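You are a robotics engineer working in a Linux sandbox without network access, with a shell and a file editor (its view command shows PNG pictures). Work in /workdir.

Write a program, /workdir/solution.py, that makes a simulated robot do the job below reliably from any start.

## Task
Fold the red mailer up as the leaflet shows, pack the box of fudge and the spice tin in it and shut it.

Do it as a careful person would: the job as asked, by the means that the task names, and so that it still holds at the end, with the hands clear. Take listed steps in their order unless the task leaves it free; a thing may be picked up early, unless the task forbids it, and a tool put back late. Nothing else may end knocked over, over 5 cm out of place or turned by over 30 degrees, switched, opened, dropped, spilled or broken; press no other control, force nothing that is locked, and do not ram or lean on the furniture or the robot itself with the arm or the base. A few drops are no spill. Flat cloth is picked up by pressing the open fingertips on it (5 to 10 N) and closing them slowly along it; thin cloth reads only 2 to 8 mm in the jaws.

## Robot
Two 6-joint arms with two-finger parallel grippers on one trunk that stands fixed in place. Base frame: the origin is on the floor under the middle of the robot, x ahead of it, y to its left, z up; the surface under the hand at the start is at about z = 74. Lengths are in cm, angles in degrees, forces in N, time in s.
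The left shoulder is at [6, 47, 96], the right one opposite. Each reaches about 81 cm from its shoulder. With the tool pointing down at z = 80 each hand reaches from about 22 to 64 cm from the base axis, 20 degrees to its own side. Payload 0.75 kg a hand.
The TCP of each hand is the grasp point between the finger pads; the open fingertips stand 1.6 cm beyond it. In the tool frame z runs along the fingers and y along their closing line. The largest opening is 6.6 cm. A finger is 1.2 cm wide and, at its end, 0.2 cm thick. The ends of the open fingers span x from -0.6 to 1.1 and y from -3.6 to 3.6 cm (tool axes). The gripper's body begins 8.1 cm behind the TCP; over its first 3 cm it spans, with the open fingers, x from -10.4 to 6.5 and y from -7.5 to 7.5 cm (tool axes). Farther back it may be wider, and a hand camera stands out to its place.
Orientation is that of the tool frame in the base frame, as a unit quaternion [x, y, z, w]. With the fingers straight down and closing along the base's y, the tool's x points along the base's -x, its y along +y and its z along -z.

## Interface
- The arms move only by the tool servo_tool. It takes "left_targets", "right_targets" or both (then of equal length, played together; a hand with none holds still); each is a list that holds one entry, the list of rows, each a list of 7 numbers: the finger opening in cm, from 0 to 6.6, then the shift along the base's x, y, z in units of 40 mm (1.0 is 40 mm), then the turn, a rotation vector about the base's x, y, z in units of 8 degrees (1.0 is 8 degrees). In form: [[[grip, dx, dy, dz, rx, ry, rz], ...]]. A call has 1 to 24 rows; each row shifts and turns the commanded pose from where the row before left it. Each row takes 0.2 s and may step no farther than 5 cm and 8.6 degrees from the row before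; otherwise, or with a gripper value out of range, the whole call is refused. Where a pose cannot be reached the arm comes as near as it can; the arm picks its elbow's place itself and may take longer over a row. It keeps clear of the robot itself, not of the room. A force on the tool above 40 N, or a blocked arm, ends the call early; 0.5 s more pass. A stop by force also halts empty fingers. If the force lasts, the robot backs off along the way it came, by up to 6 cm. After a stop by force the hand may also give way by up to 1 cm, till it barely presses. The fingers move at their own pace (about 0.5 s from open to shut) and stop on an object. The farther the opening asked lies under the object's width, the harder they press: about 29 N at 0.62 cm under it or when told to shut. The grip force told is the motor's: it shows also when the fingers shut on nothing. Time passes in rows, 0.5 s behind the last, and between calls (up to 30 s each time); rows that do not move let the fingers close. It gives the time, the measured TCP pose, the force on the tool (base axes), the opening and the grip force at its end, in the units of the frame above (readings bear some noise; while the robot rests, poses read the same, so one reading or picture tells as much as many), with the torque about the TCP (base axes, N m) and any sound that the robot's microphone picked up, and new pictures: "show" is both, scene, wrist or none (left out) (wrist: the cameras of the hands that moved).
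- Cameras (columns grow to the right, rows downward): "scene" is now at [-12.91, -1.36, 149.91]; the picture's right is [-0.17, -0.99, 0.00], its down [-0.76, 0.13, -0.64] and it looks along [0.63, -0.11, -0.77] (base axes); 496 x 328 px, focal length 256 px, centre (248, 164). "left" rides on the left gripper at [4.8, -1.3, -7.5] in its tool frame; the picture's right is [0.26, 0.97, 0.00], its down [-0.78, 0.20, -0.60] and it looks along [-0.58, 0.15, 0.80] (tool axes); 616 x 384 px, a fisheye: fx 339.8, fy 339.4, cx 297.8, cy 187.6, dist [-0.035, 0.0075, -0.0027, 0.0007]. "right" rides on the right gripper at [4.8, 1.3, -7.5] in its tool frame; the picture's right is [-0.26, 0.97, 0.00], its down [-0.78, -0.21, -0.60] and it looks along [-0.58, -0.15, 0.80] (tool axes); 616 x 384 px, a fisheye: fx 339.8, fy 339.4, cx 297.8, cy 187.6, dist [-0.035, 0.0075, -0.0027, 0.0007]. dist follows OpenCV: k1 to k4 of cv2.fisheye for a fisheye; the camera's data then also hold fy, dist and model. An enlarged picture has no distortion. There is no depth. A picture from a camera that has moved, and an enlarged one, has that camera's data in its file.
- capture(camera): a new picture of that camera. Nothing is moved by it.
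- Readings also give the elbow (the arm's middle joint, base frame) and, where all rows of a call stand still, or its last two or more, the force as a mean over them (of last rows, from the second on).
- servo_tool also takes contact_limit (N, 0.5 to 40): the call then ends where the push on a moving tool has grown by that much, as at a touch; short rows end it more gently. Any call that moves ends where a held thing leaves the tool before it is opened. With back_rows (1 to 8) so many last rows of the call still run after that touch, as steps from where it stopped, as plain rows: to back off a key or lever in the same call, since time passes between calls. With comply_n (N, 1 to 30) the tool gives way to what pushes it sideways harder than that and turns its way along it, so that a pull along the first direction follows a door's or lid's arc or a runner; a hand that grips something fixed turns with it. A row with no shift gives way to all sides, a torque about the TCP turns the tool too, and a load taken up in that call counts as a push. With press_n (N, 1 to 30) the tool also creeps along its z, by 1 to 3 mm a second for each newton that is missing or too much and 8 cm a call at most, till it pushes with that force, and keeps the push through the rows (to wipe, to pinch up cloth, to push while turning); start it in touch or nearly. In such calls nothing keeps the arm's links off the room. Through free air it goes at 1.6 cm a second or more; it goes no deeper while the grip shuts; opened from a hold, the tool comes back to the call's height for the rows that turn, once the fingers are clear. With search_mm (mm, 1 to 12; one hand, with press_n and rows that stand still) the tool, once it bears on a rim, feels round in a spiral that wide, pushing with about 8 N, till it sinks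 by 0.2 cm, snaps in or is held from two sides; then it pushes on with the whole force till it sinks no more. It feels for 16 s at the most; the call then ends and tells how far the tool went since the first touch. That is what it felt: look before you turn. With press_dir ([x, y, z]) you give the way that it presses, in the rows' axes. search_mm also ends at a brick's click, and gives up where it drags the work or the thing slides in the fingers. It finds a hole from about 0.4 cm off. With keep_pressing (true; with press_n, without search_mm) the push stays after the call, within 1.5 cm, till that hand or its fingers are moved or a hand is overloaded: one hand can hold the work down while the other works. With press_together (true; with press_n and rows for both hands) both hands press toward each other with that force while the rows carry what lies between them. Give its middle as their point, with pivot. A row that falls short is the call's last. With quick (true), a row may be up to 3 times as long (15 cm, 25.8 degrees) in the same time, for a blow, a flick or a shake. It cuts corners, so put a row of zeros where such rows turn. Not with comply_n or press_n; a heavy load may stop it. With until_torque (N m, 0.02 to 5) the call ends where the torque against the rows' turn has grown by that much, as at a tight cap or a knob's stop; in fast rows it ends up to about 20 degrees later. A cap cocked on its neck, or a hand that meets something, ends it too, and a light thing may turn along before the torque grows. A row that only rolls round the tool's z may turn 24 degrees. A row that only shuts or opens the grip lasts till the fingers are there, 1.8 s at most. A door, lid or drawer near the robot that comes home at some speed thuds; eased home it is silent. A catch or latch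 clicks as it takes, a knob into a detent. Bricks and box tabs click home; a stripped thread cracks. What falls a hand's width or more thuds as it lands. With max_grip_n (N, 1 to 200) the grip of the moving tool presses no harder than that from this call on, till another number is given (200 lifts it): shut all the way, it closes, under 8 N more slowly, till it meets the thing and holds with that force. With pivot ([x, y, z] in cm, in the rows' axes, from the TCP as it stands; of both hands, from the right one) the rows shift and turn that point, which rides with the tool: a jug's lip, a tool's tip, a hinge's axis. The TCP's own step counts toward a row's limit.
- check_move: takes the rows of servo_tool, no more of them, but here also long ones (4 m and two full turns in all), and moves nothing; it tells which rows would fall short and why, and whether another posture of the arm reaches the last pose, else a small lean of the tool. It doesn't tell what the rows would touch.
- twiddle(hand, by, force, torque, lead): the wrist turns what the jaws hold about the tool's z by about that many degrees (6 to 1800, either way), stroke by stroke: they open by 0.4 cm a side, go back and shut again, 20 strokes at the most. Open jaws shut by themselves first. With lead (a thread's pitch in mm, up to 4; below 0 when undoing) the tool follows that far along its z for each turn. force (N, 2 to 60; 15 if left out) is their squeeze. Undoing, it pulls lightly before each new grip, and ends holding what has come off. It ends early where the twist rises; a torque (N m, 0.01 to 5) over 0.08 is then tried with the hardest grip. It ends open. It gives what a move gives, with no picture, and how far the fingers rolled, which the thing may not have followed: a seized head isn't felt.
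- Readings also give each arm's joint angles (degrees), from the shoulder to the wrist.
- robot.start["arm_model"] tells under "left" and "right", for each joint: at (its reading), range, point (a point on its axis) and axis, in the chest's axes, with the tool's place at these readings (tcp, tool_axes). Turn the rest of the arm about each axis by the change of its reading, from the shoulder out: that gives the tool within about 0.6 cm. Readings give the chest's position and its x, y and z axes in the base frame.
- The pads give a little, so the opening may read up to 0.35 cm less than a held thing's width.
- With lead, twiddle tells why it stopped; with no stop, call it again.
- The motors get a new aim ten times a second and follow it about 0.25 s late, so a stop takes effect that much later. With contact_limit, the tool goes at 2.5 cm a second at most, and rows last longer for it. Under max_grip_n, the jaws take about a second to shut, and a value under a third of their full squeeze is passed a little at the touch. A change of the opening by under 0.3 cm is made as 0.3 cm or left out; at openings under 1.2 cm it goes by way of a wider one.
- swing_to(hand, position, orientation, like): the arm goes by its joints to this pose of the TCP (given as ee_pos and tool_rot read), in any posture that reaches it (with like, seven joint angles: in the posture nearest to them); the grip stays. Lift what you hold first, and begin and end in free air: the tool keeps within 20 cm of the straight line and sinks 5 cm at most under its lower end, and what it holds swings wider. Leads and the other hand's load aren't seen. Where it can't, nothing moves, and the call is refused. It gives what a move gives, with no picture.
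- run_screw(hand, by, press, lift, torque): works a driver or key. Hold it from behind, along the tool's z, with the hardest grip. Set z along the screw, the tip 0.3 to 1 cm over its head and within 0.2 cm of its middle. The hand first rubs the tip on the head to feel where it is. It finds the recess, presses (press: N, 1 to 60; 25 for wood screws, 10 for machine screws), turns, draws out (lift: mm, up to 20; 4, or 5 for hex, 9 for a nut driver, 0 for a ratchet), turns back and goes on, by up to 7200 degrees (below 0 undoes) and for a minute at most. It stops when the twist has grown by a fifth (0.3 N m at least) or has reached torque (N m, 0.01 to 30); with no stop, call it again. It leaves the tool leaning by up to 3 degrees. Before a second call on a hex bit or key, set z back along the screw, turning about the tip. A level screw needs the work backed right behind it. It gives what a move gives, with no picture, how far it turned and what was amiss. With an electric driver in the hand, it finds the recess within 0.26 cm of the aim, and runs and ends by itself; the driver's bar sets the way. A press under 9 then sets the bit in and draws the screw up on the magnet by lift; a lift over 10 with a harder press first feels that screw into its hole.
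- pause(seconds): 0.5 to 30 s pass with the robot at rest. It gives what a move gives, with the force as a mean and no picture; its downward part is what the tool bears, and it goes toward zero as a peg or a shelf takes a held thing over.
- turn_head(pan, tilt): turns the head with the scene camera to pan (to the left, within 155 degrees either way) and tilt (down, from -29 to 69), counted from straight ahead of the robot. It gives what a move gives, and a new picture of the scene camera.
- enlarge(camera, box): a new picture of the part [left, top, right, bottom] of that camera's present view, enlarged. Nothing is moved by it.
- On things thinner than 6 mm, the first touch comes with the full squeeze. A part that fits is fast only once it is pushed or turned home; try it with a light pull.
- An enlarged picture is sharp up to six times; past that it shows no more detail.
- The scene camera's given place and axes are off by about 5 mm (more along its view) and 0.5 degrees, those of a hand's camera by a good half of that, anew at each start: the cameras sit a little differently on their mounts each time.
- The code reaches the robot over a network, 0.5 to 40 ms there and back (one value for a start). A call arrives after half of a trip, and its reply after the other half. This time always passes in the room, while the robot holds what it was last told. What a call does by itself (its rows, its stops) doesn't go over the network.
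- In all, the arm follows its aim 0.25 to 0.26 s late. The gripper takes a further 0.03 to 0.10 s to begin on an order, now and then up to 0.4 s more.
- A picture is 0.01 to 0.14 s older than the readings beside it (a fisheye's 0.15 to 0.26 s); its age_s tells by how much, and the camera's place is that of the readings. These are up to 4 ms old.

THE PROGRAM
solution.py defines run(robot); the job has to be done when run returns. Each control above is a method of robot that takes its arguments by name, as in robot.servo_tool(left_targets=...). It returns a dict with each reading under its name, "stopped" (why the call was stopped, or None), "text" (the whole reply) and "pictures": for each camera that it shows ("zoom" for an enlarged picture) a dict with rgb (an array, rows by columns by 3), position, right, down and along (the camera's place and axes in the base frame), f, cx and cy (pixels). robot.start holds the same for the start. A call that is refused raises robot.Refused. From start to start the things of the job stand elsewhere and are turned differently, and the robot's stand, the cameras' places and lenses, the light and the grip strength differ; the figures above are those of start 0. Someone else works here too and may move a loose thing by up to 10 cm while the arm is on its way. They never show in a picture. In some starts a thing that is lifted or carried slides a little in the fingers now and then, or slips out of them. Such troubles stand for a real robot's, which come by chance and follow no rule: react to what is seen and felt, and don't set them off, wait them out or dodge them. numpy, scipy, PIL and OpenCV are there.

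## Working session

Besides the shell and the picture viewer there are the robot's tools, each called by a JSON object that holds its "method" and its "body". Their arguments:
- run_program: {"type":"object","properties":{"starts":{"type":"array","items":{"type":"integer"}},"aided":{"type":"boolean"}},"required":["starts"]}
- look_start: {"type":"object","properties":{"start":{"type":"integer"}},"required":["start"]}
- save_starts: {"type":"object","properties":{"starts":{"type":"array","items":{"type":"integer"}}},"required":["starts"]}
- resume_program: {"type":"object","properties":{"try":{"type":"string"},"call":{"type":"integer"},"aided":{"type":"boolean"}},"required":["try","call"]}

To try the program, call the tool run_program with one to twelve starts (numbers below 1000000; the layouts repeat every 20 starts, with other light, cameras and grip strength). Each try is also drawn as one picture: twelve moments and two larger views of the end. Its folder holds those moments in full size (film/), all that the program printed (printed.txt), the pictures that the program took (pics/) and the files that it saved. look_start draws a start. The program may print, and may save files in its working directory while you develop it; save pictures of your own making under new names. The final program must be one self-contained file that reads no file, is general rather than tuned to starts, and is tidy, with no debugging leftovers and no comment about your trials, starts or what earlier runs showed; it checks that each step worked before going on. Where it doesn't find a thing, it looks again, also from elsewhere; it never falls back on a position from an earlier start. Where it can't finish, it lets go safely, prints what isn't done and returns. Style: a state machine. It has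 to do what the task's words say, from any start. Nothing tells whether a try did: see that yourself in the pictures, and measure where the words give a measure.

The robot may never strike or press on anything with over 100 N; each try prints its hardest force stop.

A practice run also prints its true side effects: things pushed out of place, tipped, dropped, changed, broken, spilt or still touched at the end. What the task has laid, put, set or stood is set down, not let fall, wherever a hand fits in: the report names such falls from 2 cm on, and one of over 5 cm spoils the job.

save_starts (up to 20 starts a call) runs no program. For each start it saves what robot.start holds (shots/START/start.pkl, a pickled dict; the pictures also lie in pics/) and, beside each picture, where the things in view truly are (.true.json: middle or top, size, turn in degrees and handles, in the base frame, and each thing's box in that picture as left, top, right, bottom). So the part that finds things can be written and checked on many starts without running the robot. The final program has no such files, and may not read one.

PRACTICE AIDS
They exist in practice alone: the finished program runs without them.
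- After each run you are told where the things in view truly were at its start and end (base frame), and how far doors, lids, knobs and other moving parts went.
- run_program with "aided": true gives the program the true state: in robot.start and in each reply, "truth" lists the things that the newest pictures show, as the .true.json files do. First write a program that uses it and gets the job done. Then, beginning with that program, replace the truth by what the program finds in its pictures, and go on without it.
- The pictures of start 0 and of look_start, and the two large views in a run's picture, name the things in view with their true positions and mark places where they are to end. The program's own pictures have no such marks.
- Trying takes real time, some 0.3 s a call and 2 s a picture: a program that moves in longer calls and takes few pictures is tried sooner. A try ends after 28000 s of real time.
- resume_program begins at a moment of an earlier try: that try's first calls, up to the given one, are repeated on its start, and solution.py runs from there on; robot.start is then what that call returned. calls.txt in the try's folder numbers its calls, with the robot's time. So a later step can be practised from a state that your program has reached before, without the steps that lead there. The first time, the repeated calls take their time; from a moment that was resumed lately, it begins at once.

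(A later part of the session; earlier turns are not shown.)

{"method": "run_program", "body": {"starts": [1032,2012,2011,2010,2007,2000,2003,2004,2006,2009,2016,2018], "aided": false}}

```text
start 1032: the program ran to its end; ended at 1146 s after 674 calls; force stops 0; side effects: none; picture: runs/064_start1032/film.png
truly, at the start (base frame, cm): red mailer middle [41.3, 19.8, 74.1], turned -156.0 degrees; box of fudge middle [25.4, -4.3, 74.9], turned -11.0 degrees; red mailer inside top [41.5, 19.5, 74.3], turned -156.0 degrees; spice tin middle [43.0, -20.5, 74.9], turned -81.0 degrees; red mailer left front ear middle [47.7, 32.1, 74.1], turned to -0.0 degrees (shut 90.0, open 0.0); red mailer right lid wing middle [39.2, 0.1, 74.1], turned to 0.0 degrees (shut 90.0, open 0.0); red mailer front wall middle [37.8, 27.7, 74.1], turned to 0.0 degrees (shut 90.0, open 0.0); red mailer right back ear middle [34.9, 7.6, 74.1], turned to 0.0 degrees (shut 90.0, open 0.0); red mailer left outer wall middle [52.4, 24.8, 74.1], turned to -0.0 degrees (shut 90.0, open 0.0); red mailer left wall top middle [55.6, 26.3, 74.1], turned to 0.0 degrees (shut 90.0, open 0.0); red mailer left inner wall middle [58.8, 27.8, 74.1], turned to 0.0 degrees (shut 90.0, open 0.0); red mailer right inner wall middle [23.8, 11.9, 74.1], turned to 0.0 degrees (shut 90.0, open 0.0); red mailer right wall top middle [27.1, 13.4, 74.1], turned to 0.0 degrees (shut 90.0, open 0.0); red mailer right outer wall middle [30.3, 14.9, 74.1], turned to -0.0 degrees (shut 90.0, open 0.0); red mailer lid middle [48.4, 4.2, 74.1], turned to -0.0 degrees (shut 90.0, open 0.0); red mailer right front ear middle [27.9, 23.1, 74.1], turned to -0.0 degrees (shut 90.0, open 0.0)
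truly, at the end (base frame, cm): red mailer middle [33.5, 7.2, 74.1], turned -103.0 degrees; red mailer inside top [33.9, 7.1, 74.3], turned -103.0 degrees; red mailer left wall top middle [35.4, 15.4, 80.7], turned to 82.2 degrees (shut 90.0, open 0.0); red mailer left front ear middle [32.5, 16.1, 77.3], turned to 89.5 degrees (shut 90.0, open 0.0); red mailer left outer wall middle [35.5, 15.8, 77.4], turned to 89.6 degrees (shut 90.0, open 0.0); red mailer left inner wall middle [35.3, 15.1, 77.5], turned to 97.1 degrees (shut 90.0, open 0.0); red mailer left lid wing middle [35.4, 14.6, 78.0], turned to 91.3 degrees (shut 90.0, open 0.0); red mailer right wall top middle [31.5, -1.1, 80.7], turned to 83.3 degrees (shut 90.0, open 0.0); red mailer left back ear middle [38.3, 14.8, 77.2], turned to 89.5 degrees (shut 90.0, open 0.0); red mailer right outer wall middle [31.4, -1.5, 77.4], turned to 89.6 degrees (shut 90.0, open 0.0); red mailer right back ear middle [34.4, -1.8, 77.2], turned to 89.5 degrees (shut 90.0, open 0.0); red mailer right inner wall middle [31.6, -0.8, 77.5], turned to 96.0 degrees (shut 90.0, open 0.0); red mailer right lid wing middle [32.0, 0.2, 78.1], turned to 103.3 degrees (shut 90.0, open 0.0); red mailer right front ear middle [28.5, -0.4, 77.3], turned to 89.5 degrees (shut 90.0, open 0.0); red mailer lid middle [33.5, 7.1, 80.4], turned to 91.5 degrees (shut 90.0, open 0.0); red mailer front wall middle [28.2, 8.4, 77.4], turned to 89.3 degrees (shut 90.0, open 0.0)
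truly, parts that move: red mailer left front ear turns from 90 (shut) to 0 (open) degrees: -0 at the start, -24.9 to 172 on the way, 89.5 at the end; red mailer right lid wing turns from 90 (shut) to 0 (open) degrees: 0 at the start, 0 to 172 on the way, 103.3 at the end; red mailer front wall turns from 90 (shut) to 0 (open) degrees: 0 at the start, 0 to 145.4 on the way, 89.3 at the end; red mailer right back ear turns from 90 (shut) to 0 (open) degrees: 0 at the start, 0 to 163.6 on the way, 89.5 at the end; red mailer left outer wall turns from 90 (shut) to 0 (open) degrees: -0 at the start, -1 to 90.5 on the way, 89.6 at the end; red mailer left wall top turns from 90 (shut) to 0 (open) degrees: 0 at the start, -0.3 to 98.7 on the way, 82.2 at the end; red mailer left inner wall turns from 90 (shut) to 0 (open) degrees: 0 at the start, 0 to 109.6 on the way, 97.1 at the end; red mailer right inner wall turns from 90 (shut) to 0 (open) degrees: 0 at the start, -0.1 to 109.7 on the way, 96 at the end
The mailer is folded, packed and shut.

start 2012: the program ran to its end; ended at 1127 s after 669 calls; force stops 0; side effects: none; picture: runs/064_start2012/film.png
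truly, at the start (base frame, cm): red mailer middle [41.3, 19.8, 74.1], turned -156.0 degrees; box of fudge middle [25.4, -4.3, 74.9], turned -11.0 degrees; red mailer inside top [41.5, 19.5, 74.3], turned -156.0 degrees; spice tin middle [43.0, -20.5, 74.9], turned -81.0 degrees; red mailer right lid wing middle [39.2, 0.1, 74.1], turned to 0.0 degrees (shut 90.0, open 0.0); red mailer front wall middle [37.8, 27.7, 74.1], turned to 0.0 degrees (shut 90.0, open 0.0); red mailer right back ear middle [34.9, 7.6, 74.1], turned to 0.0 degrees (shut 90.0, open 0.0); red mailer left front ear middle [47.7, 32.1, 74.1], turned to -0.0 degrees (shut 90.0, open 0.0); red mailer left outer wall middle [52.4, 24.8, 74.1], turned to -0.0 degrees (shut 90.0, open 0.0); red mailer right front ear middle [27.9, 23.1, 74.1], turned to -0.0 degrees (shut 90.0, open 0.0); red mailer lid middle [48.4, 4.2, 74.1], turned to -0.0 degrees (shut 90.0, open 0.0); red mailer tuck flap middle [51.8, -3.2, 74.1], turned to -0.0 degrees (shut 90.0, open 0.0); red mailer back wall middle [44.9, 11.9, 74.1], turned to -0.0 degrees (shut 90.0, open 0.0); red mailer right outer wall middle [30.3, 14.9, 74.1], turned to -0.0 degrees (shut 90.0, open 0.0); red mailer left wall top middle [55.6, 26.3, 74.1], turned to 0.0 degrees (shut 90.0, open 0.0); red mailer left back ear middle [54.8, 16.6, 74.1], turned to 0.0 degrees (shut 90.0, open 0.0)
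truly, at the end (base frame, cm): red mailer middle [34.8, 6.6, 74.1], turned -100.0 degrees; box of fudge middle [35.7, 10.4, 75.2], turned 170.0 degrees; spice tin middle [34.9, 4.1, 75.2], turned -56.0 degrees; red mailer left wall top middle [36.3, 15.0, 80.7], turned to 83.7 degrees (shut 90.0, open 0.0); red mailer left outer wall middle [36.3, 15.4, 77.4], turned to 89.6 degrees (shut 90.0, open 0.0); red mailer right wall top middle [33.3, -1.7, 80.7], turned to 80.4 degrees (shut 90.0, open 0.0); red mailer left inner wall middle [36.2, 14.7, 77.5], turned to 95.7 degrees (shut 90.0, open 0.0); red mailer left lid wing middle [36.3, 14.2, 78.0], turned to 90.8 degrees (shut 90.0, open 0.0); red mailer right outer wall middle [33.3, -2.1, 77.4], turned to 89.7 degrees (shut 90.0, open 0.0); red mailer right inner wall middle [33.4, -1.4, 77.6], turned to 98.9 degrees (shut 90.0, open 0.0); red mailer right back ear middle [36.2, -2.2, 77.2], turned to 89.5 degrees (shut 90.0, open 0.0); red mailer right front ear middle [30.3, -1.2, 77.3], turned to 89.5 degrees (shut 90.0, open 0.0); red mailer right lid wing middle [33.7, -0.4, 78.1], turned to 103.2 degrees (shut 90.0, open 0.0); red mailer lid middle [34.8, 6.6, 80.4], turned to 91.5 degrees (shut 90.0, open 0.0); red mailer front wall middle [29.4, 7.6, 77.4], turned to 89.3 degrees (shut 90.0, open 0.0); red mailer tuck flap middle [29.7, 7.5, 77.3], turned to 88.1 degrees (shut 90.0, open 0.0)
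truly, parts that move: red mailer right lid wing turns from 90 (shut) to 0 (open) degrees: 0 at the start, 0 to 172 on the way, 103.2 at the end; red mailer front wall turns from 90 (shut) to 0 (open) degrees: 0 at the start, 0 to 143.3 on the way, 89.3 at the end; red mailer right back ear turns from 90 (shut) to 0 (open) degrees: 0 at the start, 0 to 165.4 on the way, 89.5 at the end; red mailer left front ear turns from 90 (shut) to 0 (open) degrees: -0 at the start, -19 to 172 on the way, 89.5 at the end; red mailer left outer wall turns from 90 (shut) to 0 (open) degrees: -0 at the start, -0 to 90.4 on the way, 89.6 at the end; red mailer right front ear turns from 90 (shut) to 0 (open) degrees: -0 at the start, -19 to 172 on the way, 89.5 at the end; red mailer lid turns from 90 (shut) to 0 (open) degrees: -0 at the start, -2 to 91.5 on the way, 91.5 at the end; red mailer tuck flap turns from 90 (shut) to 0 (open) degrees: -0 at the start, -0 to 118.9 on the way, 88.1 at the end
The mailer is folded, packed and shut.

start 2011: the program ran to its end; ended at 1156 s after 670 calls; force stops 0; side effects: none; picture: runs/064_start2011/film.png
truly, at the start (base frame, cm): red mailer middle [42.8, 9.5, 74.1], turned -170.0 degrees; box of fudge middle [45.7, -31.1, 74.9], turned -58.0 degrees; red mailer inside top [42.8, 9.1, 74.3], turned -170.0 degrees; spice tin middle [49.4, -21.6, 74.9], turned 179.0 degrees; red mailer right lid wing middle [35.8, -9.2, 74.1], turned to 0.0 degrees (shut 90.0, open 0.0); red mailer right back ear middle [33.6, -0.8, 74.1], turned to 0.0 degrees (shut 90.0, open 0.0); red mailer right front ear middle [30.6, 16.0, 74.1], turned to -0.0 degrees (shut 90.0, open 0.0); red mailer right outer wall middle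 [30.9, 7.4, 74.1], turned to -0.0 degrees (shut 90.0, open 0.0); red mailer right wall top middle [27.3, 6.7, 74.1], turned to 0.0 degrees (shut 90.0, open 0.0); red mailer tuck flap middle [47.2, -15.4, 74.1], turned to -0.0 degrees (shut 90.0, open 0.0); red mailer lid middle [45.8, -7.4, 74.1], turned to -0.0 degrees (shut 90.0, open 0.0); red mailer front wall middle [41.3, 18.0, 74.1], turned to 0.0 degrees (shut 90.0, open 0.0); red mailer right inner wall middle [23.9, 6.1, 74.1], turned to 0.0 degrees (shut 90.0, open 0.0); red mailer back wall middle [44.3, 1.0, 74.1], turned to -0.0 degrees (shut 90.0, open 0.0); red mailer left front ear middle [52.0, 19.8, 74.1], turned to -0.0 degrees (shut 90.0, open 0.0); red mailer left outer wall middle [54.7, 11.6, 74.1], turned to -0.0 degrees (shut 90.0, open 0.0)
truly, at the end (base frame, cm): red mailer middle [36.0, 11.6, 74.1], turned -98.0 degrees; box of fudge middle [36.7, 15.5, 75.2], turned -7.0 degrees; red mailer inside top [36.4, 11.5, 74.3], turned -98.0 degrees; spice tin middle [36.1, 9.5, 75.2], turned -132.0 degrees; red mailer left wall top middle [37.1, 20.0, 80.7], turned to 84.9 degrees (shut 90.0, open 0.0); red mailer left front ear middle [34.1, 20.4, 77.3], turned to 89.5 degrees (shut 90.0, open 0.0); red mailer left outer wall middle [37.1, 20.3, 77.4], turned to 89.6 degrees (shut 90.0, open 0.0); red mailer left lid wing middle [37.1, 19.2, 78.0], turned to 90.6 degrees (shut 90.0, open 0.0); red mailer left inner wall middle [37.0, 19.6, 77.5], turned to 94.5 degrees (shut 90.0, open 0.0); red mailer left back ear middle [40.0, 19.6, 77.2], turned to 89.5 degrees (shut 90.0, open 0.0); red mailer lid middle [36.0, 11.6, 80.4], turned to 91.5 degrees (shut 90.0, open 0.0); red mailer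 front wall middle [30.6, 12.3, 77.4], turned to 89.3 degrees (shut 90.0, open 0.0); red mailer tuck flap middle [30.9, 12.2, 77.3], turned to 88.1 degrees (shut 90.0, open 0.0); red mailer right wall top middle [34.8, 3.1, 80.7], turned to 85.9 degrees (shut 90.0, open 0.0); red mailer back wall middle [41.3, 10.9, 77.4], turned to 91.0 degrees (shut 90.0, open 0.0); red mailer right outer wall middle [34.8, 2.8, 77.4], turned to 89.6 degrees (shut 90.0, open 0.0)
truly, parts that move: red mailer right lid wing turns from 90 (shut) to 0 (open) degrees: 0 at the start, 0 to 172 on the way, 103.2 at the end; red mailer right back ear turns from 90 (shut) to 0 (open) degrees: 0 at the start, 0 to 162.6 on the way, 89.5 at the end; red mailer right front ear turns from 90 (shut) to 0 (open) degrees: -0 at the start, -27.4 to 172 on the way, 89.5 at the end; red mailer right outer wall turns from 90 (shut) to 0 (open) degrees: -0 at the start, -0.1 to 90.5 on the way, 89.6 at the end; red mailer right wall top turns from 90 (shut) to 0 (open) degrees: 0 at the start, -0.6 to 98.8 on the way, 85.9 at the end; red mailer tuck flap turns from 90 (shut) to 0 (open) degrees: -0 at the start, -0 to 117.6 on the way, 88.1 at the end; red mailer lid turns from 90 (shut) to 0 (open) degrees: -0 at the start, -2.5 to 91.5 on the way, 91.5 at the end; red mailer front wall turns from 90 (shut) to 0 (open) degrees: 0 at the start, 0 to 146.3 on the way, 89.3 at the end
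The mailer is folded, packed and shut.

start 2010: the program ran to its end; ended at 1257 s after 751 calls; force stops 0; side effects: none; picture: runs/064_start2010/film.png
truly, at the start (base frame, cm): red mailer middle [33.0, 22.6, 74.1], turned -88.0 degrees; box of fudge middle [44.4, -1.8, 74.9], turned -110.0 degrees; red mailer inside top [33.4, 22.6, 74.3], turned -88.0 degrees; spice tin middle [53.8, -3.9, 74.9], turned 113.0 degrees; red mailer left back ear middle [41.0, 33.8, 74.1], turned to 0.0 degrees (shut 90.0, open 0.0); red mailer left inner wall middle [32.2, 41.8, 74.1], turned to 0.0 degrees (shut 90.0, open 0.0); red mailer left wall top middle [32.3, 38.3, 74.1], turned to 0.0 degrees (shut 90.0, open 0.0); red mailer left lid wing middle [49.7, 33.4, 74.1], turned to 0.0 degrees (shut 90.0, open 0.0); red mailer right inner wall middle [33.8, 3.4, 74.1], turned to 0.0 degrees (shut 90.0, open 0.0); red mailer left outer wall middle [32.5, 34.7, 74.1], turned to -0.0 degrees (shut 90.0, open 0.0); red mailer right wall top middle [33.6, 6.9, 74.1], turned to 0.0 degrees (shut 90.0, open 0.0); red mailer right outer wall middle [33.5, 10.5, 74.1], turned to -0.0 degrees (shut 90.0, open 0.0); red mailer right front ear middle [24.9, 11.4, 74.1], turned to -0.0 degrees (shut 90.0, open 0.0); red mailer back wall middle [41.7, 22.9, 74.1], turned to -0.0 degrees (shut 90.0, open 0.0); red mailer left front ear middle [24.0, 33.1, 74.1], turned to -0.0 degrees (shut 90.0, open 0.0); red mailer lid middle [50.1, 23.3, 74.1], turned to -0.0 degrees (shut 90.0, open 0.0)
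truly, at the end (base frame, cm): red mailer middle [38.1, 14.9, 74.1], turned -93.0 degrees; box of fudge middle [38.3, 18.7, 75.2], turned -5.0 degrees; red mailer inside top [38.5, 14.9, 74.3], turned -93.0 degrees; spice tin middle [37.7, 13.0, 75.2], turned -166.0 degrees; red mailer left wall top middle [38.5, 23.4, 80.7], turned to 82.1 degrees (shut 90.0, open 0.0); red mailer left outer wall middle [38.5, 23.8, 77.4], turned to 89.6 degrees (shut 90.0, open 0.0); red mailer left lid wing middle [38.6, 22.5, 78.0], turned to 92.1 degrees (shut 90.0, open 0.0); red mailer left inner wall middle [38.5, 23.1, 77.5], turned to 97.2 degrees (shut 90.0, open 0.0); red mailer left back ear middle [41.4, 23.3, 77.2], turned to 89.5 degrees (shut 90.0, open 0.0); red mailer lid middle [38.1, 14.9, 80.4], turned to 91.5 degrees (shut 90.0, open 0.0); red mailer front wall middle [32.6, 15.2, 77.4], turned to 89.3 degrees (shut 90.0, open 0.0); red mailer tuck flap middle [32.9, 15.2, 77.3], turned to 88.1 degrees (shut 90.0, open 0.0); red mailer back wall middle [43.4, 14.7, 77.4], turned to 91.1 degrees (shut 90.0, open 0.0); red mailer right wall top middle [37.6, 6.4, 80.7], turned to 82.9 degrees (shut 90.0, open 0.0); red mailer right lid wing middle [37.8, 7.8, 78.1], turned to 103.3 degrees (shut 90.0, open 0.0); red mailer right front ear middle [34.6, 6.6, 77.3], turned to 89.5 degrees (shut 90.0, open 0.0)
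truly, parts that move: red mailer left back ear turns from 90 (shut) to 0 (open) degrees: 0 at the start, 0 to 163.7 on the way, 89.5 at the end; red mailer left inner wall turns from 90 (shut) to 0 (open) degrees: 0 at the start, 0 to 109.9 on the way, 97.2 at the end; red mailer left wall top turns from 90 (shut) to 0 (open) degrees: 0 at the start, -0.6 to 97.1 on the way, 82.1 at the end; red mailer left lid wing turns from 90 (shut) to 0 (open) degrees: 0 at the start, 0 to 172 on the way, 92.1 at the end; red mailer right inner wall turns from 90 (shut) to 0 (open) degrees: 0 at the start, -0.1 to 108.2 on the way, 96.4 at the end; red mailer left outer wall turns from 90 (shut) to 0 (open) degrees: -0 at the start, -0 to 90.4 on the way, 89.6 at the end; red mailer right wall top turns from 90 (shut) to 0 (open) degrees: 0 at the start, -0.9 to 99.2 on the way, 82.9 at the end; red mailer right outer wall turns from 90 (shut) to 0 (open) degrees: -0 at the start, -0.2 to 90.4 on the way, 89.6 at the end
Trouble at 'set the goods aside': stopped in row 1 (right hand): the held thing left the tool; the commanded pose is now the measured one.
The mailer is folded, packed and shut.

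start 2007: the program ran to its end; ended at 1165 s after 679 calls; force stops 0; side effects: none; picture: runs/064_start2007/film.png
truly, at the start (base frame, cm): red mailer middle [35.7, 18.1, 74.1], turned -80.0 degrees; box of fudge middle [60.3, -8.1, 74.9], turned -101.0 degrees; red mailer inside top [36.1, 18.2, 74.3], turned -80.0 degrees; spice tin middle [40.7, -13.2, 74.9], turned -173.0 degrees; red mailer right inner wall middle [39.1, -0.8, 74.1], turned to 0.0 degrees (shut 90.0, open 0.0); red mailer right wall top middle [38.4, 2.6, 74.1], turned to 0.0 degrees (shut 90.0, open 0.0); red mailer right outer wall middle [37.8, 6.2, 74.1], turned to -0.0 degrees (shut 90.0, open 0.0); red mailer right front ear middle [29.2, 5.9, 74.1], turned to -0.0 degrees (shut 90.0, open 0.0); red mailer left outer wall middle [33.6, 30.0, 74.1], turned to -0.0 degrees (shut 90.0, open 0.0); red mailer front wall middle [27.2, 16.6, 74.1], turned to 0.0 degrees (shut 90.0, open 0.0); red mailer left front ear middle [25.5, 27.3, 74.1], turned to -0.0 degrees (shut 90.0, open 0.0); red mailer left wall top middle [33.0, 33.6, 74.1], turned to 0.0 degrees (shut 90.0, open 0.0); red mailer back wall middle [44.3, 19.6, 74.1], turned to -0.0 degrees (shut 90.0, open 0.0); red mailer left back ear middle [42.2, 30.3, 74.1], turned to 0.0 degrees (shut 90.0, open 0.0); red mailer left inner wall middle [32.4, 37.0, 74.1], turned to 0.0 degrees (shut 90.0, open 0.0); red mailer right back ear middle [46.0, 8.9, 74.1], turned to 0.0 degrees (shut 90.0, open 0.0)
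truly, at the end (base frame, cm): red mailer middle [35.5, 9.3, 74.1], turned -101.0 degrees; box of fudge middle [36.5, 12.8, 75.2], turned -11.0 degrees; red mailer left wall top middle [37.1, 17.6, 80.7], turned to 82.4 degrees (shut 90.0, open 0.0); red mailer left outer wall middle [37.1, 18.0, 77.4], turned to 89.6 degrees (shut 90.0, open 0.0); red mailer left inner wall middle [37.0, 17.3, 77.5], turned to 96.9 degrees (shut 90.0, open 0.0); red mailer left lid wing middle [37.1, 16.7, 78.0], turned to 91.8 degrees (shut 90.0, open 0.0); red mailer right wall top middle [34.0, 0.9, 80.7], turned to 80.4 degrees (shut 90.0, open 0.0); red mailer lid middle [35.6, 9.2, 80.4], turned to 91.5 degrees (shut 90.0, open 0.0); red mailer front wall middle [30.2, 10.3, 77.4], turned to 89.3 degrees (shut 90.0, open 0.0); red mailer right outer wall middle [33.9, 0.6, 77.4], turned to 89.7 degrees (shut 90.0, open 0.0); red mailer tuck flap middle [30.5, 10.2, 77.3], turned to 88.1 degrees (shut 90.0, open 0.0); red mailer right inner wall middle [34.0, 1.3, 77.6], turned to 98.9 degrees (shut 90.0, open 0.0); red mailer right back ear middle [36.9, 0.3, 77.2], turned to 89.5 degrees (shut 90.0, open 0.0); red mailer right front ear middle [31.0, 1.4, 77.3], turned to 89.5 degrees (shut 90.0, open 0.0); red mailer right lid wing middle [34.3, 2.2, 78.1], turned to 103.2 degrees (shut 90.0, open 0.0); red mailer back wall middle [40.8, 8.3, 77.4], turned to 91.1 degrees (shut 90.0, open 0.0)
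truly, parts that move: red mailer right inner wall turns from 90 (shut) to 0 (open) degrees: 0 at the start, -0.1 to 109.8 on the way, 98.9 at the end; red mailer right wall top turns from 90 (shut) to 0 (open) degrees: 0 at the start, -0.1 to 99.5 on the way, 80.4 at the end; red mailer right outer wall turns from 90 (shut) to 0 (open) degrees: -0 at the start, -0.8 to 90.4 on the way, 89.7 at the end; red mailer right front ear turns from 90 (shut) to 0 (open) degrees: -0 at the start, -12.2 to 172 on the way, 89.5 at the end; red mailer left outer wall turns from 90 (shut) to 0 (open) degrees: -0 at the start, -0.1 to 90.4 on the way, 89.6 at the end; red mailer front wall turns from 90 (shut) to 0 (open) degrees: 0 at the start, 0 to 140.9 on the way, 89.3 at the end; red mailer left front ear turns from 90 (shut) to 0 (open) degrees: -0 at the start, -12.2 to 172 on the way, 89.5 at the end; red mailer left wall top turns from 90 (shut) to 0 (open) degrees: 0 at the start, -0.3 to 95.7 on the way, 82.4 at the end
The mailer is folded, packed and shut.

start 2000: the program ran to its end; ended at 1159 s after 695 calls; force stops 2, the hardest at 44 N; side effects: none; picture: runs/064_start2000/film.png
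truly, at the start (base frame, cm): red mailer middle [37.1, 13.8, 74.1], turned -60.0 degrees; box of fudge middle [46.4, -17.6, 74.9], turned 20.0 degrees; red mailer inside top [37.4, 14.0, 74.3], turned -60.0 degrees; spice tin middle [61.3, -19.2, 74.9], turned -130.0 degrees; red mailer front wall middle [29.6, 9.5, 74.1], turned to 0.0 degrees (shut 90.0, open 0.0); red mailer left front ear middle [24.3, 19.0, 74.1], turned to -0.0 degrees (shut 90.0, open 0.0); red mailer left outer wall middle [31.1, 24.3, 74.1], turned to -0.0 degrees (shut 90.0, open 0.0); red mailer left wall top middle [29.3, 27.4, 74.1], turned to 0.0 degrees (shut 90.0, open 0.0); red mailer back wall middle [44.6, 18.1, 74.1], turned to -0.0 degrees (shut 90.0, open 0.0); red mailer left back ear middle [39.0, 27.4, 74.1], turned to 0.0 degrees (shut 90.0, open 0.0); red mailer right front ear middle [35.1, 0.1, 74.1], turned to -0.0 degrees (shut 90.0, open 0.0); red mailer left inner wall middle [27.5, 30.4, 74.1], turned to 0.0 degrees (shut 90.0, open 0.0); red mailer right outer wall middle [43.1, 3.3, 74.1], turned to -0.0 degrees (shut 90.0, open 0.0); red mailer right back ear middle [49.9, 8.5, 74.1], turned to 0.0 degrees (shut 90.0, open 0.0); red mailer right wall top middle [44.9, 0.1, 74.1], turned to 0.0 degrees (shut 90.0, open 0.0); red mailer lid middle [51.9, 22.3, 74.1], turned to -0.0 degrees (shut 90.0, open 0.0)
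truly, at the end (base frame, cm): red mailer middle [35.0, 9.4, 74.1], turned -100.0 degrees; red mailer inside top [35.4, 9.3, 74.3], turned -100.0 degrees; red mailer left wall top middle [36.4, 17.8, 80.7], turned to 81.8 degrees (shut 90.0, open 0.0); red mailer left front ear middle [33.4, 18.3, 77.3], turned to 89.5 degrees (shut 90.0, open 0.0); red mailer left outer wall middle [36.5, 18.1, 77.4], turned to 89.6 degrees (shut 90.0, open 0.0); red mailer left lid wing middle [36.4, 16.9, 78.0], turned to 90.6 degrees (shut 90.0, open 0.0); red mailer left inner wall middle [36.4, 17.4, 77.6], turned to 97.5 degrees (shut 90.0, open 0.0); red mailer left back ear middle [39.3, 17.3, 77.2], turned to 89.5 degrees (shut 90.0, open 0.0); red mailer right wall top middle [33.5, 1.0, 80.7], turned to 80.5 degrees (shut 90.0, open 0.0); red mailer lid middle [35.0, 9.4, 80.4], turned to 91.5 degrees (shut 90.0, open 0.0); red mailer front wall middle [29.6, 10.3, 77.4], turned to 89.3 degrees (shut 90.0, open 0.0); red mailer tuck flap middle [29.9, 10.3, 77.3], turned to 88.1 degrees (shut 90.0, open 0.0); red mailer right outer wall middle [33.5, 0.7, 77.4], turned to 89.6 degrees (shut 90.0, open 0.0); red mailer right back ear middle [36.5, 0.5, 77.2], turned to 89.5 degrees (shut 90.0, open 0.0); red mailer right inner wall middle [33.6, 1.4, 77.6], turned to 98.8 degrees (shut 90.0, open 0.0); red mailer right front ear middle [30.5, 1.5, 77.3], turned to 89.5 degrees (shut 90.0, open 0.0)
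truly, parts that move: red mailer front wall turns from 90 (shut) to 0 (open) degrees: 0 at the start, 0 to 144.3 on the way, 89.3 at the end; red mailer left front ear turns from 90 (shut) to 0 (open) degrees: -0 at the start, -21.8 to 172 on the way, 89.5 at the end; red mailer left outer wall turns from 90 (shut) to 0 (open) degrees: -0 at the start, -0.2 to 90.4 on the way, 89.6 at the end; red mailer left wall top turns from 90 (shut) to 0 (open) degrees: 0 at the start, -1.3 to 93.1 on the way, 81.8 at the end; red mailer back wall turns from 90 (shut) to 0 (open) degrees: -0 at the start, -0 to 91.2 on the way, 91 at the end; red mailer left back ear turns from 90 (shut) to 0 (open) degrees: 0 at the start, 0 to 169.8 on the way, 89.5 at the end; red mailer right front ear turns from 90 (shut) to 0 (open) degrees: -0 at the start, -21.8 to 172 on the way, 89.5 at the end; red mailer left inner wall turns from 90 (shut) to 0 (open) degrees: 0 at the start, 0 to 111 on the way, 97.5 at the end
Trouble at 'fold the front wall up': stopped in row 17 (left hand): the force on the tool passed its limit at 40 N (the readings are from after the stop); the commanded pose is now the measured one.
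The mailer is folded, packed and shut.

start 2003: the program ran to its end; ended at 1128 s after 676 calls; force stops 0; side effects: none; picture: runs/064_start2003/film.png
truly, at the start (base frame, cm): red mailer middle [40.9, 19.2, 74.1], turned -68.0 degrees; box of fudge middle [36.0, -2.6, 74.9], turned 10.0 degrees; red mailer inside top [41.2, 19.4, 74.3], turned -68.0 degrees; spice tin middle [60.9, -5.5, 74.9], turned -155.0 degrees; red mailer left back ear middle [44.6, 32.5, 74.1], turned to 0.0 degrees (shut 90.0, open 0.0); red mailer left lid wing middle [52.9, 35.1, 74.1], turned to 0.0 degrees (shut 90.0, open 0.0); red mailer left outer wall middle [36.3, 30.4, 74.1], turned to -0.0 degrees (shut 90.0, open 0.0); red mailer left wall top middle [34.9, 33.8, 74.1], turned to 0.0 degrees (shut 90.0, open 0.0); red mailer left inner wall middle [33.6, 37.0, 74.1], turned to 0.0 degrees (shut 90.0, open 0.0); red mailer back wall middle [48.9, 22.5, 74.1], turned to -0.0 degrees (shut 90.0, open 0.0); red mailer lid middle [56.7, 25.7, 74.1], turned to -0.0 degrees (shut 90.0, open 0.0); red mailer left front ear middle [28.9, 26.1, 74.1], turned to -0.0 degrees (shut 90.0, open 0.0); red mailer tuck flap middle [64.2, 28.8, 74.1], turned to -0.0 degrees (shut 90.0, open 0.0); red mailer front wall middle [32.9, 16.0, 74.1], turned to 0.0 degrees (shut 90.0, open 0.0); red mailer right back ear middle [52.9, 12.4, 74.1], turned to 0.0 degrees (shut 90.0, open 0.0); red mailer right lid wing middle [60.6, 16.4, 74.1], turned to 0.0 degrees (shut 90.0, open 0.0)
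truly, at the end (base frame, cm): red mailer middle [36.2, 12.9, 74.1], turned -90.0 degrees; box of fudge middle [36.4, 16.7, 75.2], turned 179.0 degrees; red mailer inside top [36.6, 12.9, 74.3], turned -90.0 degrees; spice tin middle [36.4, 10.9, 75.2], turned -175.0 degrees; red mailer left wall top middle [36.2, 21.4, 80.7], turned to 81.2 degrees (shut 90.0, open 0.0); red mailer left outer wall middle [36.2, 21.7, 77.4], turned to 89.6 degrees (shut 90.0, open 0.0); red mailer left lid wing middle [36.3, 20.5, 78.0], turned to 91.6 degrees (shut 90.0, open 0.0); red mailer left inner wall middle [36.2, 21.0, 77.6], turned to 98.1 degrees (shut 90.0, open 0.0); red mailer left back ear middle [39.2, 21.4, 77.2], turned to 89.5 degrees (shut 90.0, open 0.0); red mailer lid middle [36.2, 12.9, 80.4], turned to 91.5 degrees (shut 90.0, open 0.0); red mailer front wall middle [30.8, 12.9, 77.4], turned to 89.3 degrees (shut 90.0, open 0.0); red mailer tuck flap middle [31.1, 12.9, 77.3], turned to 88.1 degrees (shut 90.0, open 0.0); red mailer back wall middle [41.5, 12.9, 77.4], turned to 91.1 degrees (shut 90.0, open 0.0); red mailer right wall top middle [36.2, 4.3, 80.7], turned to 80.3 degrees (shut 90.0, open 0.0); red mailer right lid wing middle [36.3, 5.7, 78.1], turned to 103.2 degrees (shut 90.0, open 0.0); red mailer right front ear middle [33.1, 4.4, 77.3], turned to 89.5 degrees (shut 90.0, open 0.0)
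truly, parts that move: red mailer left back ear turns from 90 (shut) to 0 (open) degrees: 0 at the start, 0 to 168.9 on the way, 89.5 at the end; red mailer left lid wing turns from 90 (shut) to 0 (open) degrees: 0 at the start, 0 to 172 on the way, 91.6 at the end; red mailer left outer wall turns from 90 (shut) to 0 (open) degrees: -0 at the start, -0.1 to 90.4 on the way, 89.6 at the end; red mailer left wall top turns from 90 (shut) to 0 (open) degrees: 0 at the start, -0.6 to 99 on the way, 81.2 at the end; red mailer left inner wall turns from 90 (shut) to 0 (open) degrees: 0 at the start, 0 to 110.2 on the way, 98.1 at the end; red mailer back wall turns from 90 (shut) to 0 (open) degrees: -0 at the start, -0 to 91.2 on the way, 91.1 at the end; red mailer lid turns from 90 (shut) to 0 (open) degrees: -0 at the start, -2 to 91.5 on the way, 91.5 at the end; red mailer left front ear turns from 90 (shut) to 0 (open) degrees: -0 at the start, -26.9 to 172 on the way, 89.5 at the end
The mailer is folded, packed and shut.

start 2004: the program ran to its end; ended at 1347 s after 797 calls; force stops 1, the hardest at 40 N; side effects: none; picture: runs/064_start2004/film.png
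truly, at the start (base frame, cm): red mailer middle [24.3, 5.7, 74.1], turned -100.0 degrees; box of fudge middle [46.7, -13.1, 74.9], turned 52.0 degrees; red mailer inside top [24.6, 5.6, 74.3], turned -100.0 degrees; spice tin middle [35.0, -18.5, 74.9], turned -111.0 degrees; red mailer left lid wing middle [42.9, 12.6, 74.1], turned to 0.0 degrees (shut 90.0, open 0.0); red mailer left back ear middle [34.5, 14.9, 74.1], turned to 0.0 degrees (shut 90.0, open 0.0); red mailer lid middle [41.1, 2.6, 74.1], turned to -0.0 degrees (shut 90.0, open 0.0); red mailer back wall middle [32.8, 4.1, 74.1], turned to -0.0 degrees (shut 90.0, open 0.0); red mailer left outer wall middle [26.4, 17.6, 74.1], turned to -0.0 degrees (shut 90.0, open 0.0); red mailer tuck flap middle [49.1, 1.2, 74.1], turned to -0.0 degrees (shut 90.0, open 0.0); red mailer left wall top middle [27.0, 21.1, 74.1], turned to 0.0 degrees (shut 90.0, open 0.0); red mailer left inner wall middle [27.6, 24.6, 74.1], turned to 0.0 degrees (shut 90.0, open 0.0); red mailer right lid wing middle [39.4, -7.3, 74.1], turned to 0.0 degrees (shut 90.0, open 0.0); red mailer right back ear middle [30.7, -6.5, 74.1], turned to 0.0 degrees (shut 90.0, open 0.0); red mailer left front ear middle [17.8, 17.9, 74.1], turned to -0.0 degrees (shut 90.0, open 0.0); red mailer front wall middle [15.8, 7.2, 74.1], turned to -0.0 degrees (shut 90.0, open 0.0)
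truly, at the end (base frame, cm): red mailer middle [35.6, 8.4, 74.1], turned -110.0 degrees; box of fudge middle [37.0, 11.5, 75.2], turned -19.0 degrees; red mailer left wall top middle [38.5, 16.4, 80.7], turned to 83.3 degrees (shut 90.0, open 0.0); red mailer left outer wall middle [38.6, 16.7, 77.4], turned to 89.6 degrees (shut 90.0, open 0.0); red mailer left inner wall middle [38.3, 16.0, 77.5], turned to 96.1 degrees (shut 90.0, open 0.0); red mailer left lid wing middle [38.2, 15.3, 78.0], turned to 95.5 degrees (shut 90.0, open 0.0); red mailer left back ear middle [41.2, 15.4, 77.2], turned to 89.5 degrees (shut 90.0, open 0.0); red mailer right wall top middle [32.7, 0.3, 80.7], turned to 81.5 degrees (shut 90.0, open 0.0); red mailer front wall middle [30.5, 10.2, 77.4], turned to 89.3 degrees (shut 90.0, open 0.0); red mailer lid middle [35.6, 8.3, 80.4], turned to 91.5 degrees (shut 90.0, open 0.0); red mailer tuck flap middle [30.8, 10.1, 77.3], turned to 88.1 degrees (shut 90.0, open 0.0); red mailer right back ear middle [35.5, -0.7, 77.2], turned to 89.5 degrees (shut 90.0, open 0.0); red mailer right outer wall middle [32.6, 0.0, 77.4], turned to 89.6 degrees (shut 90.0, open 0.0); red mailer right inner wall middle [32.9, 0.7, 77.6], turned to 97.8 degrees (shut 90.0, open 0.0); red mailer right lid wing middle [33.3, 1.6, 78.1], turned to 103.2 degrees (shut 90.0, open 0.0); red mailer right front ear middle [29.9, 1.4, 77.3], turned to 89.5 degrees (shut 90.0, open 0.0)
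truly, parts that move: red mailer left lid wing turns from 90 (shut) to 0 (open) degrees: 0 at the start, 0 to 172 on the way, 95.5 at the end; red mailer left back ear turns from 90 (shut) to 0 (open) degrees: 0 at the start, 0 to 166.6 on the way, 89.5 at the end; red mailer lid turns from 90 (shut) to 0 (open) degrees: -0 at the start, -28 to 91.5 on the way, 91.5 at the end; red mailer back wall turns from 90 (shut) to 0 (open) degrees: -0 at the start, -0.1 to 91.2 on the way, 91.1 at the end; red mailer left outer wall turns from 90 (shut) to 0 (open) degrees: -0 at the start, -0.1 to 90.4 on the way, 89.6 at the end; red mailer tuck flap turns from 90 (shut) to 0 (open) degrees: -0 at the start, -0 to 118.9 on the way, 88.1 at the end; red mailer left wall top turns from 90 (shut) to 0 (open) degrees: 0 at the start, 0 to 99.4 on the way, 83.3 at the end; red mailer left inner wall turns from 90 (shut) to 0 (open) degrees: 0 at the start, 0 to 109.9 on the way, 96.1 at the end
The mailer is folded, packed and shut.

start 2006: the program ran to its end; ended at 1242 s after 728 calls; force stops 0; side effects: none; picture: runs/064_start2006/film.png
truly, at the start (base frame, cm): red mailer middle [23.8, 14.0, 74.1], turned -87.0 degrees; box of fudge middle [40.4, -4.8, 74.9], turned 109.0 degrees; red mailer inside top [24.2, 14.0, 74.3], turned -87.0 degrees; spice tin middle [52.3, -6.3, 74.9], turned -115.0 degrees; red mailer right back ear middle [32.8, 3.5, 74.1], turned to 0.0 degrees (shut 90.0, open 0.0); red mailer right inner wall middle [24.7, -5.2, 74.1], turned to 0.0 degrees (shut 90.0, open 0.0); red mailer right wall top middle [24.6, -1.7, 74.1], turned to 0.0 degrees (shut 90.0, open 0.0); red mailer right lid wing middle [41.4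, 4.7, 74.1], turned to 0.0 degrees (shut 90.0, open 0.0); red mailer right outer wall middle [24.4, 1.9, 74.1], turned to -0.0 degrees (shut 90.0, open 0.0); red mailer left lid wing middle [40.4, 24.9, 74.1], turned to 0.0 degrees (shut 90.0, open 0.0); red mailer lid middle [40.9, 14.8, 74.1], turned to -0.0 degrees (shut 90.0, open 0.0); red mailer left back ear middle [31.8, 25.3, 74.1], turned to 0.0 degrees (shut 90.0, open 0.0); red mailer back wall middle [32.4, 14.4, 74.1], turned to -0.0 degrees (shut 90.0, open 0.0); red mailer tuck flap middle [49.0, 15.2, 74.1], turned to -0.0 degrees (shut 90.0, open 0.0); red mailer right front ear middle [15.8, 2.7, 74.1], turned to -0.0 degrees (shut 90.0, open 0.0); red mailer left outer wall middle [23.2, 26.1, 74.1], turned to -0.0 degrees (shut 90.0, open 0.0)
truly, at the end (base frame, cm): red mailer middle [36.3, 10.9, 74.1], turned -95.0 degrees; box of fudge middle [36.8, 14.7, 75.2], turned 173.0 degrees; red mailer inside top [36.7, 10.9, 74.3], turned -95.0 degrees; spice tin middle [35.9, 9.2, 75.2], turned -94.0 degrees; red mailer left wall top middle [37.0, 19.4, 80.7], turned to 82.1 degrees (shut 90.0, open 0.0); red mailer left outer wall middle [37.0, 19.7, 77.4], turned to 89.6 degrees (shut 90.0, open 0.0); red mailer left lid wing middle [37.1, 18.5, 78.0], turned to 92.4 degrees (shut 90.0, open 0.0); red mailer left inner wall middle [37.0, 19.0, 77.5], turned to 97.3 degrees (shut 90.0, open 0.0); red mailer left back ear middle [39.9, 19.1, 77.2], turned to 89.5 degrees (shut 90.0, open 0.0); red mailer lid middle [36.3, 10.9, 80.4], turned to 91.5 degrees (shut 90.0, open 0.0); red mailer front wall middle [30.8, 11.4, 77.4], turned to 89.3 degrees (shut 90.0, open 0.0); red mailer tuck flap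 middle [31.1, 11.4, 77.3], turned to 88.1 degrees (shut 90.0, open 0.0); red mailer right wall top middle [35.5, 2.4, 80.7], turned to 80.5 degrees (shut 90.0, open 0.0); red mailer back wall middle [41.6, 10.5, 77.4], turned to 91.0 degrees (shut 90.0, open 0.0); red mailer right outer wall middle [35.5, 2.1, 77.4], turned to 89.6 degrees (shut 90.0, open 0.0); red mailer right front ear middle [32.5, 2.7, 77.3], turned to 89.5 degrees (shut 90.0, open 0.0)
truly, parts that move: red mailer right back ear turns from 90 (shut) to 0 (open) degrees: 0 at the start, 0 to 164.1 on the way, 89.5 at the end; red mailer right inner wall turns from 90 (shut) to 0 (open) degrees: 0 at the start, 0 to 109.5 on the way, 98.8 at the end; red mailer right wall top turns from 90 (shut) to 0 (open) degrees: 0 at the start, -1 to 98.2 on the way, 80.5 at the end; red mailer right lid wing turns from 90 (shut) to 0 (open) degrees: 0 at the start, 0 to 172 on the way, 103.3 at the end; red mailer right outer wall turns from 90 (shut) to 0 (open) degrees: -0 at the start, -0.1 to 90.5 on the way, 89.6 at the end; red mailer left lid wing turns from 90 (shut) to 0 (open) degrees: 0 at the start, 0 to 172 on the way, 92.4 at the end; red mailer lid turns from 90 (shut) to 0 (open) degrees: -0 at the start, -2 to 91.5 on the way, 91.5 at the end; red mailer left back ear turns from 90 (shut) to 0 (open) degrees: 0 at the start, 0 to 170.3 on the way, 89.5 at the end
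The mailer is folded, packed and shut.

start 2009: the program ran to its end; ended at 1165 s after 676 calls; force stops 0; side effects: none; picture: runs/064_start2009/film.png
truly, at the start (base frame, cm): red mailer middle [35.1, 18.1, 74.1], turned -123.0 degrees; box of fudge middle [41.1, -9.7, 74.9], turned 100.0 degrees; red mailer inside top [35.4, 17.9, 74.3], turned -123.0 degrees; spice tin middle [53.4, -7.6, 74.9], turned -18.0 degrees; red mailer left wall top middle [43.6, 31.2, 74.1], turned to 0.0 degrees (shut 90.0, open 0.0); red mailer left outer wall middle [41.7, 28.2, 74.1], turned to -0.0 degrees (shut 90.0, open 0.0); red mailer left inner wall middle [45.6, 34.2, 74.1], turned to 0.0 degrees (shut 90.0, open 0.0); red mailer left front ear middle [33.9, 31.9, 74.1], turned to -0.0 degrees (shut 90.0, open 0.0); red mailer left back ear middle [48.1, 22.5, 74.1], turned to 0.0 degrees (shut 90.0, open 0.0); red mailer front wall middle [27.8, 22.8, 74.1], turned to 0.0 degrees (shut 90.0, open 0.0); red mailer back wall middle [42.3, 13.4, 74.1], turned to -0.0 degrees (shut 90.0, open 0.0); red mailer left lid wing middle [54.9, 17.2, 74.1], turned to 0.0 degrees (shut 90.0, open 0.0); red mailer lid middle [49.4, 8.7, 74.1], turned to -0.0 degrees (shut 90.0, open 0.0); red mailer right front ear middle [22.0, 13.6, 74.1], turned to -0.0 degrees (shut 90.0, open 0.0); red mailer right outer wall middle [28.4, 8.0, 74.1], turned to -0.0 degrees (shut 90.0, open 0.0); red mailer right back ear middle [36.2, 4.3, 74.1], turned to 0.0 degrees (shut 90.0, open 0.0)
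truly, at the end (base frame, cm): red mailer middle [36.0, 9.1, 74.1], turned -100.0 degrees; box of fudge middle [36.9, 13.0, 75.2], turned 170.0 degrees; red mailer inside top [36.4, 9.0, 74.3], turned -100.0 degrees; spice tin middle [35.7, 6.8, 75.2], turned -122.0 degrees; red mailer left wall top middle [37.4, 17.5, 80.7], turned to 82.0 degrees (shut 90.0, open 0.0); red mailer left front ear middle [34.4, 18.0, 77.3], turned to 89.5 degrees (shut 90.0, open 0.0); red mailer left outer wall middle [37.5, 17.8, 77.4], turned to 89.6 degrees (shut 90.0, open 0.0); red mailer left inner wall middle [37.4, 17.1, 77.5], turned to 97.3 degrees (shut 90.0, open 0.0); red mailer left lid wing middle [37.4, 16.5, 78.0], turned to 92.6 degrees (shut 90.0, open 0.0); red mailer left back ear middle [40.3, 17.0, 77.2], turned to 89.5 degrees (shut 90.0, open 0.0); red mailer right wall top middle [34.5, 0.7, 80.7], turned to 80.6 degrees (shut 90.0, open 0.0); red mailer lid middle [36.0, 9.1, 80.4], turned to 91.5 degrees (shut 90.0, open 0.0); red mailer front wall middle [30.6, 10.0, 77.4], turned to 89.3 degrees (shut 90.0, open 0.0); red mailer tuck flap middle [30.9, 10.0, 77.3], turned to 88.1 degrees (shut 90.0, open 0.0); red mailer right outer wall middle [34.5, 0.4, 77.4], turned to 89.6 degrees (shut 90.0, open 0.0); red mailer right inner wall middle [34.6, 1.1, 77.6], turned to 98.6 degrees (shut 90.0, open 0.0)
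truly, parts that move: red mailer left wall top turns from 90 (shut) to 0 (open) degrees: 0 at the start, -0.8 to 97.8 on the way, 82 at the end; red mailer left outer wall turns from 90 (shut) to 0 (open) degrees: -0 at the start, -0 to 90.4 on the way, 89.6 at the end; red mailer left inner wall turns from 90 (shut) to 0 (open) degrees: 0 at the start, 0 to 109.3 on the way, 97.3 at the end; red mailer left front ear turns from 90 (shut) to 0 (open) degrees: -0 at the start, -30.2 to 172 on the way, 89.5 at the end; red mailer left back ear turns from 90 (shut) to 0 (open) degrees: 0 at the start, 0 to 164.9 on the way, 89.5 at the end; red mailer front wall turns from 90 (shut) to 0 (open) degrees: 0 at the start, 0 to 147.6 on the way, 89.3 at the end; red mailer back wall turns from 90 (shut) to 0 (open) degrees: -0 at the start, -0 to 91.2 on the way, 91.1 at the end; red mailer left lid wing turns from 90 (shut) to 0 (open) degrees: 0 at the start, 0 to 172 on the way, 92.6 at the end
The mailer is folded, packed and shut.

start 2016: the program ran to its end; ended at 1219 s after 722 calls; force stops 1, the hardest at 40 N; side effects: none; picture: runs/064_start2016/film.png
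truly, at the start (base frame, cm): red mailer middle [30.0, 19.6, 74.1], turned -69.0 degrees; box of fudge middle [51.1, -2.8, 74.9], turned -153.0 degrees; red mailer inside top [30.3, 19.8, 74.3], turned -69.0 degrees; spice tin middle [48.5, -12.3, 74.9], turned -79.0 degrees; red mailer right inner wall middle [36.8, 1.7, 74.1], turned to 0.0 degrees (shut 90.0, open 0.0); red mailer right wall top middle [35.5, 4.9, 74.1], turned to 0.0 degrees (shut 90.0, open 0.0); red mailer left lid wing middle [42.4, 35.1, 74.1], turned to 0.0 degrees (shut 90.0, open 0.0); red mailer right outer wall middle [34.2, 8.3, 74.1], turned to -0.0 degrees (shut 90.0, open 0.0); red mailer lid middle [46.0, 25.7, 74.1], turned to -0.0 degrees (shut 90.0, open 0.0); red mailer right front ear middle [25.9, 6.4, 74.1], turned to -0.0 degrees (shut 90.0, open 0.0); red mailer tuck flap middle [53.6, 28.6, 74.1], turned to -0.0 degrees (shut 90.0, open 0.0); red mailer left back ear middle [34.1, 32.8, 74.1], turned to 0.0 degrees (shut 90.0, open 0.0); red mailer back wall middle [38.1, 22.7, 74.1], turned to -0.0 degrees (shut 90.0, open 0.0); red mailer right back ear middle [41.8, 12.5, 74.1], turned to 0.0 degrees (shut 90.0, open 0.0); red mailer right lid wing middle [49.6, 16.3, 74.1], turned to 0.0 degrees (shut 90.0, open 0.0); red mailer left outer wall middle [25.7, 30.9, 74.1], turned to -0.0 degrees (shut 90.0, open 0.0)
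truly, at the end (base frame, cm): red mailer middle [38.0, 8.9, 74.1], turned -103.0 degrees; box of fudge middle [39.0, 12.7, 75.2], turned 166.0 degrees; red mailer inside top [38.4, 8.8, 74.3], turned -103.0 degrees; spice tin middle [38.1, 7.3, 75.2], turned 111.0 degrees; red mailer left wall top middle [39.9, 17.2, 80.7], turned to 81.5 degrees (shut 90.0, open 0.0); red mailer left outer wall middle [39.9, 17.5, 77.4], turned to 89.6 degrees (shut 90.0, open 0.0); red mailer left lid wing middle [39.8, 16.3, 78.0], turned to 91.4 degrees (shut 90.0, open 0.0); red mailer left inner wall middle [39.8, 16.9, 77.6], turned to 97.8 degrees (shut 90.0, open 0.0); red mailer left back ear middle [42.7, 16.6, 77.2], turned to 89.5 degrees (shut 90.0, open 0.0); red mailer lid middle [38.0, 8.9, 80.4], turned to 91.5 degrees (shut 90.0, open 0.0); red mailer front wall middle [32.7, 10.1, 77.4], turned to 89.3 degrees (shut 90.0, open 0.0); red mailer tuck flap middle [33.0, 10.0, 77.3], turned to 88.1 degrees (shut 90.0, open 0.0); red mailer right wall top middle [36.1, 0.6, 80.7], turned to 83.3 degrees (shut 90.0, open 0.0); red mailer right outer wall middle [36.1, 0.3, 77.4], turned to 89.6 degrees (shut 90.0, open 0.0); red mailer right inner wall middle [36.2, 1.0, 77.5], turned to 96.0 degrees (shut 90.0, open 0.0); red mailer right front ear middle [33.2, 1.3, 77.3], turned to 89.5 degrees (shut 90.0, open 0.0)
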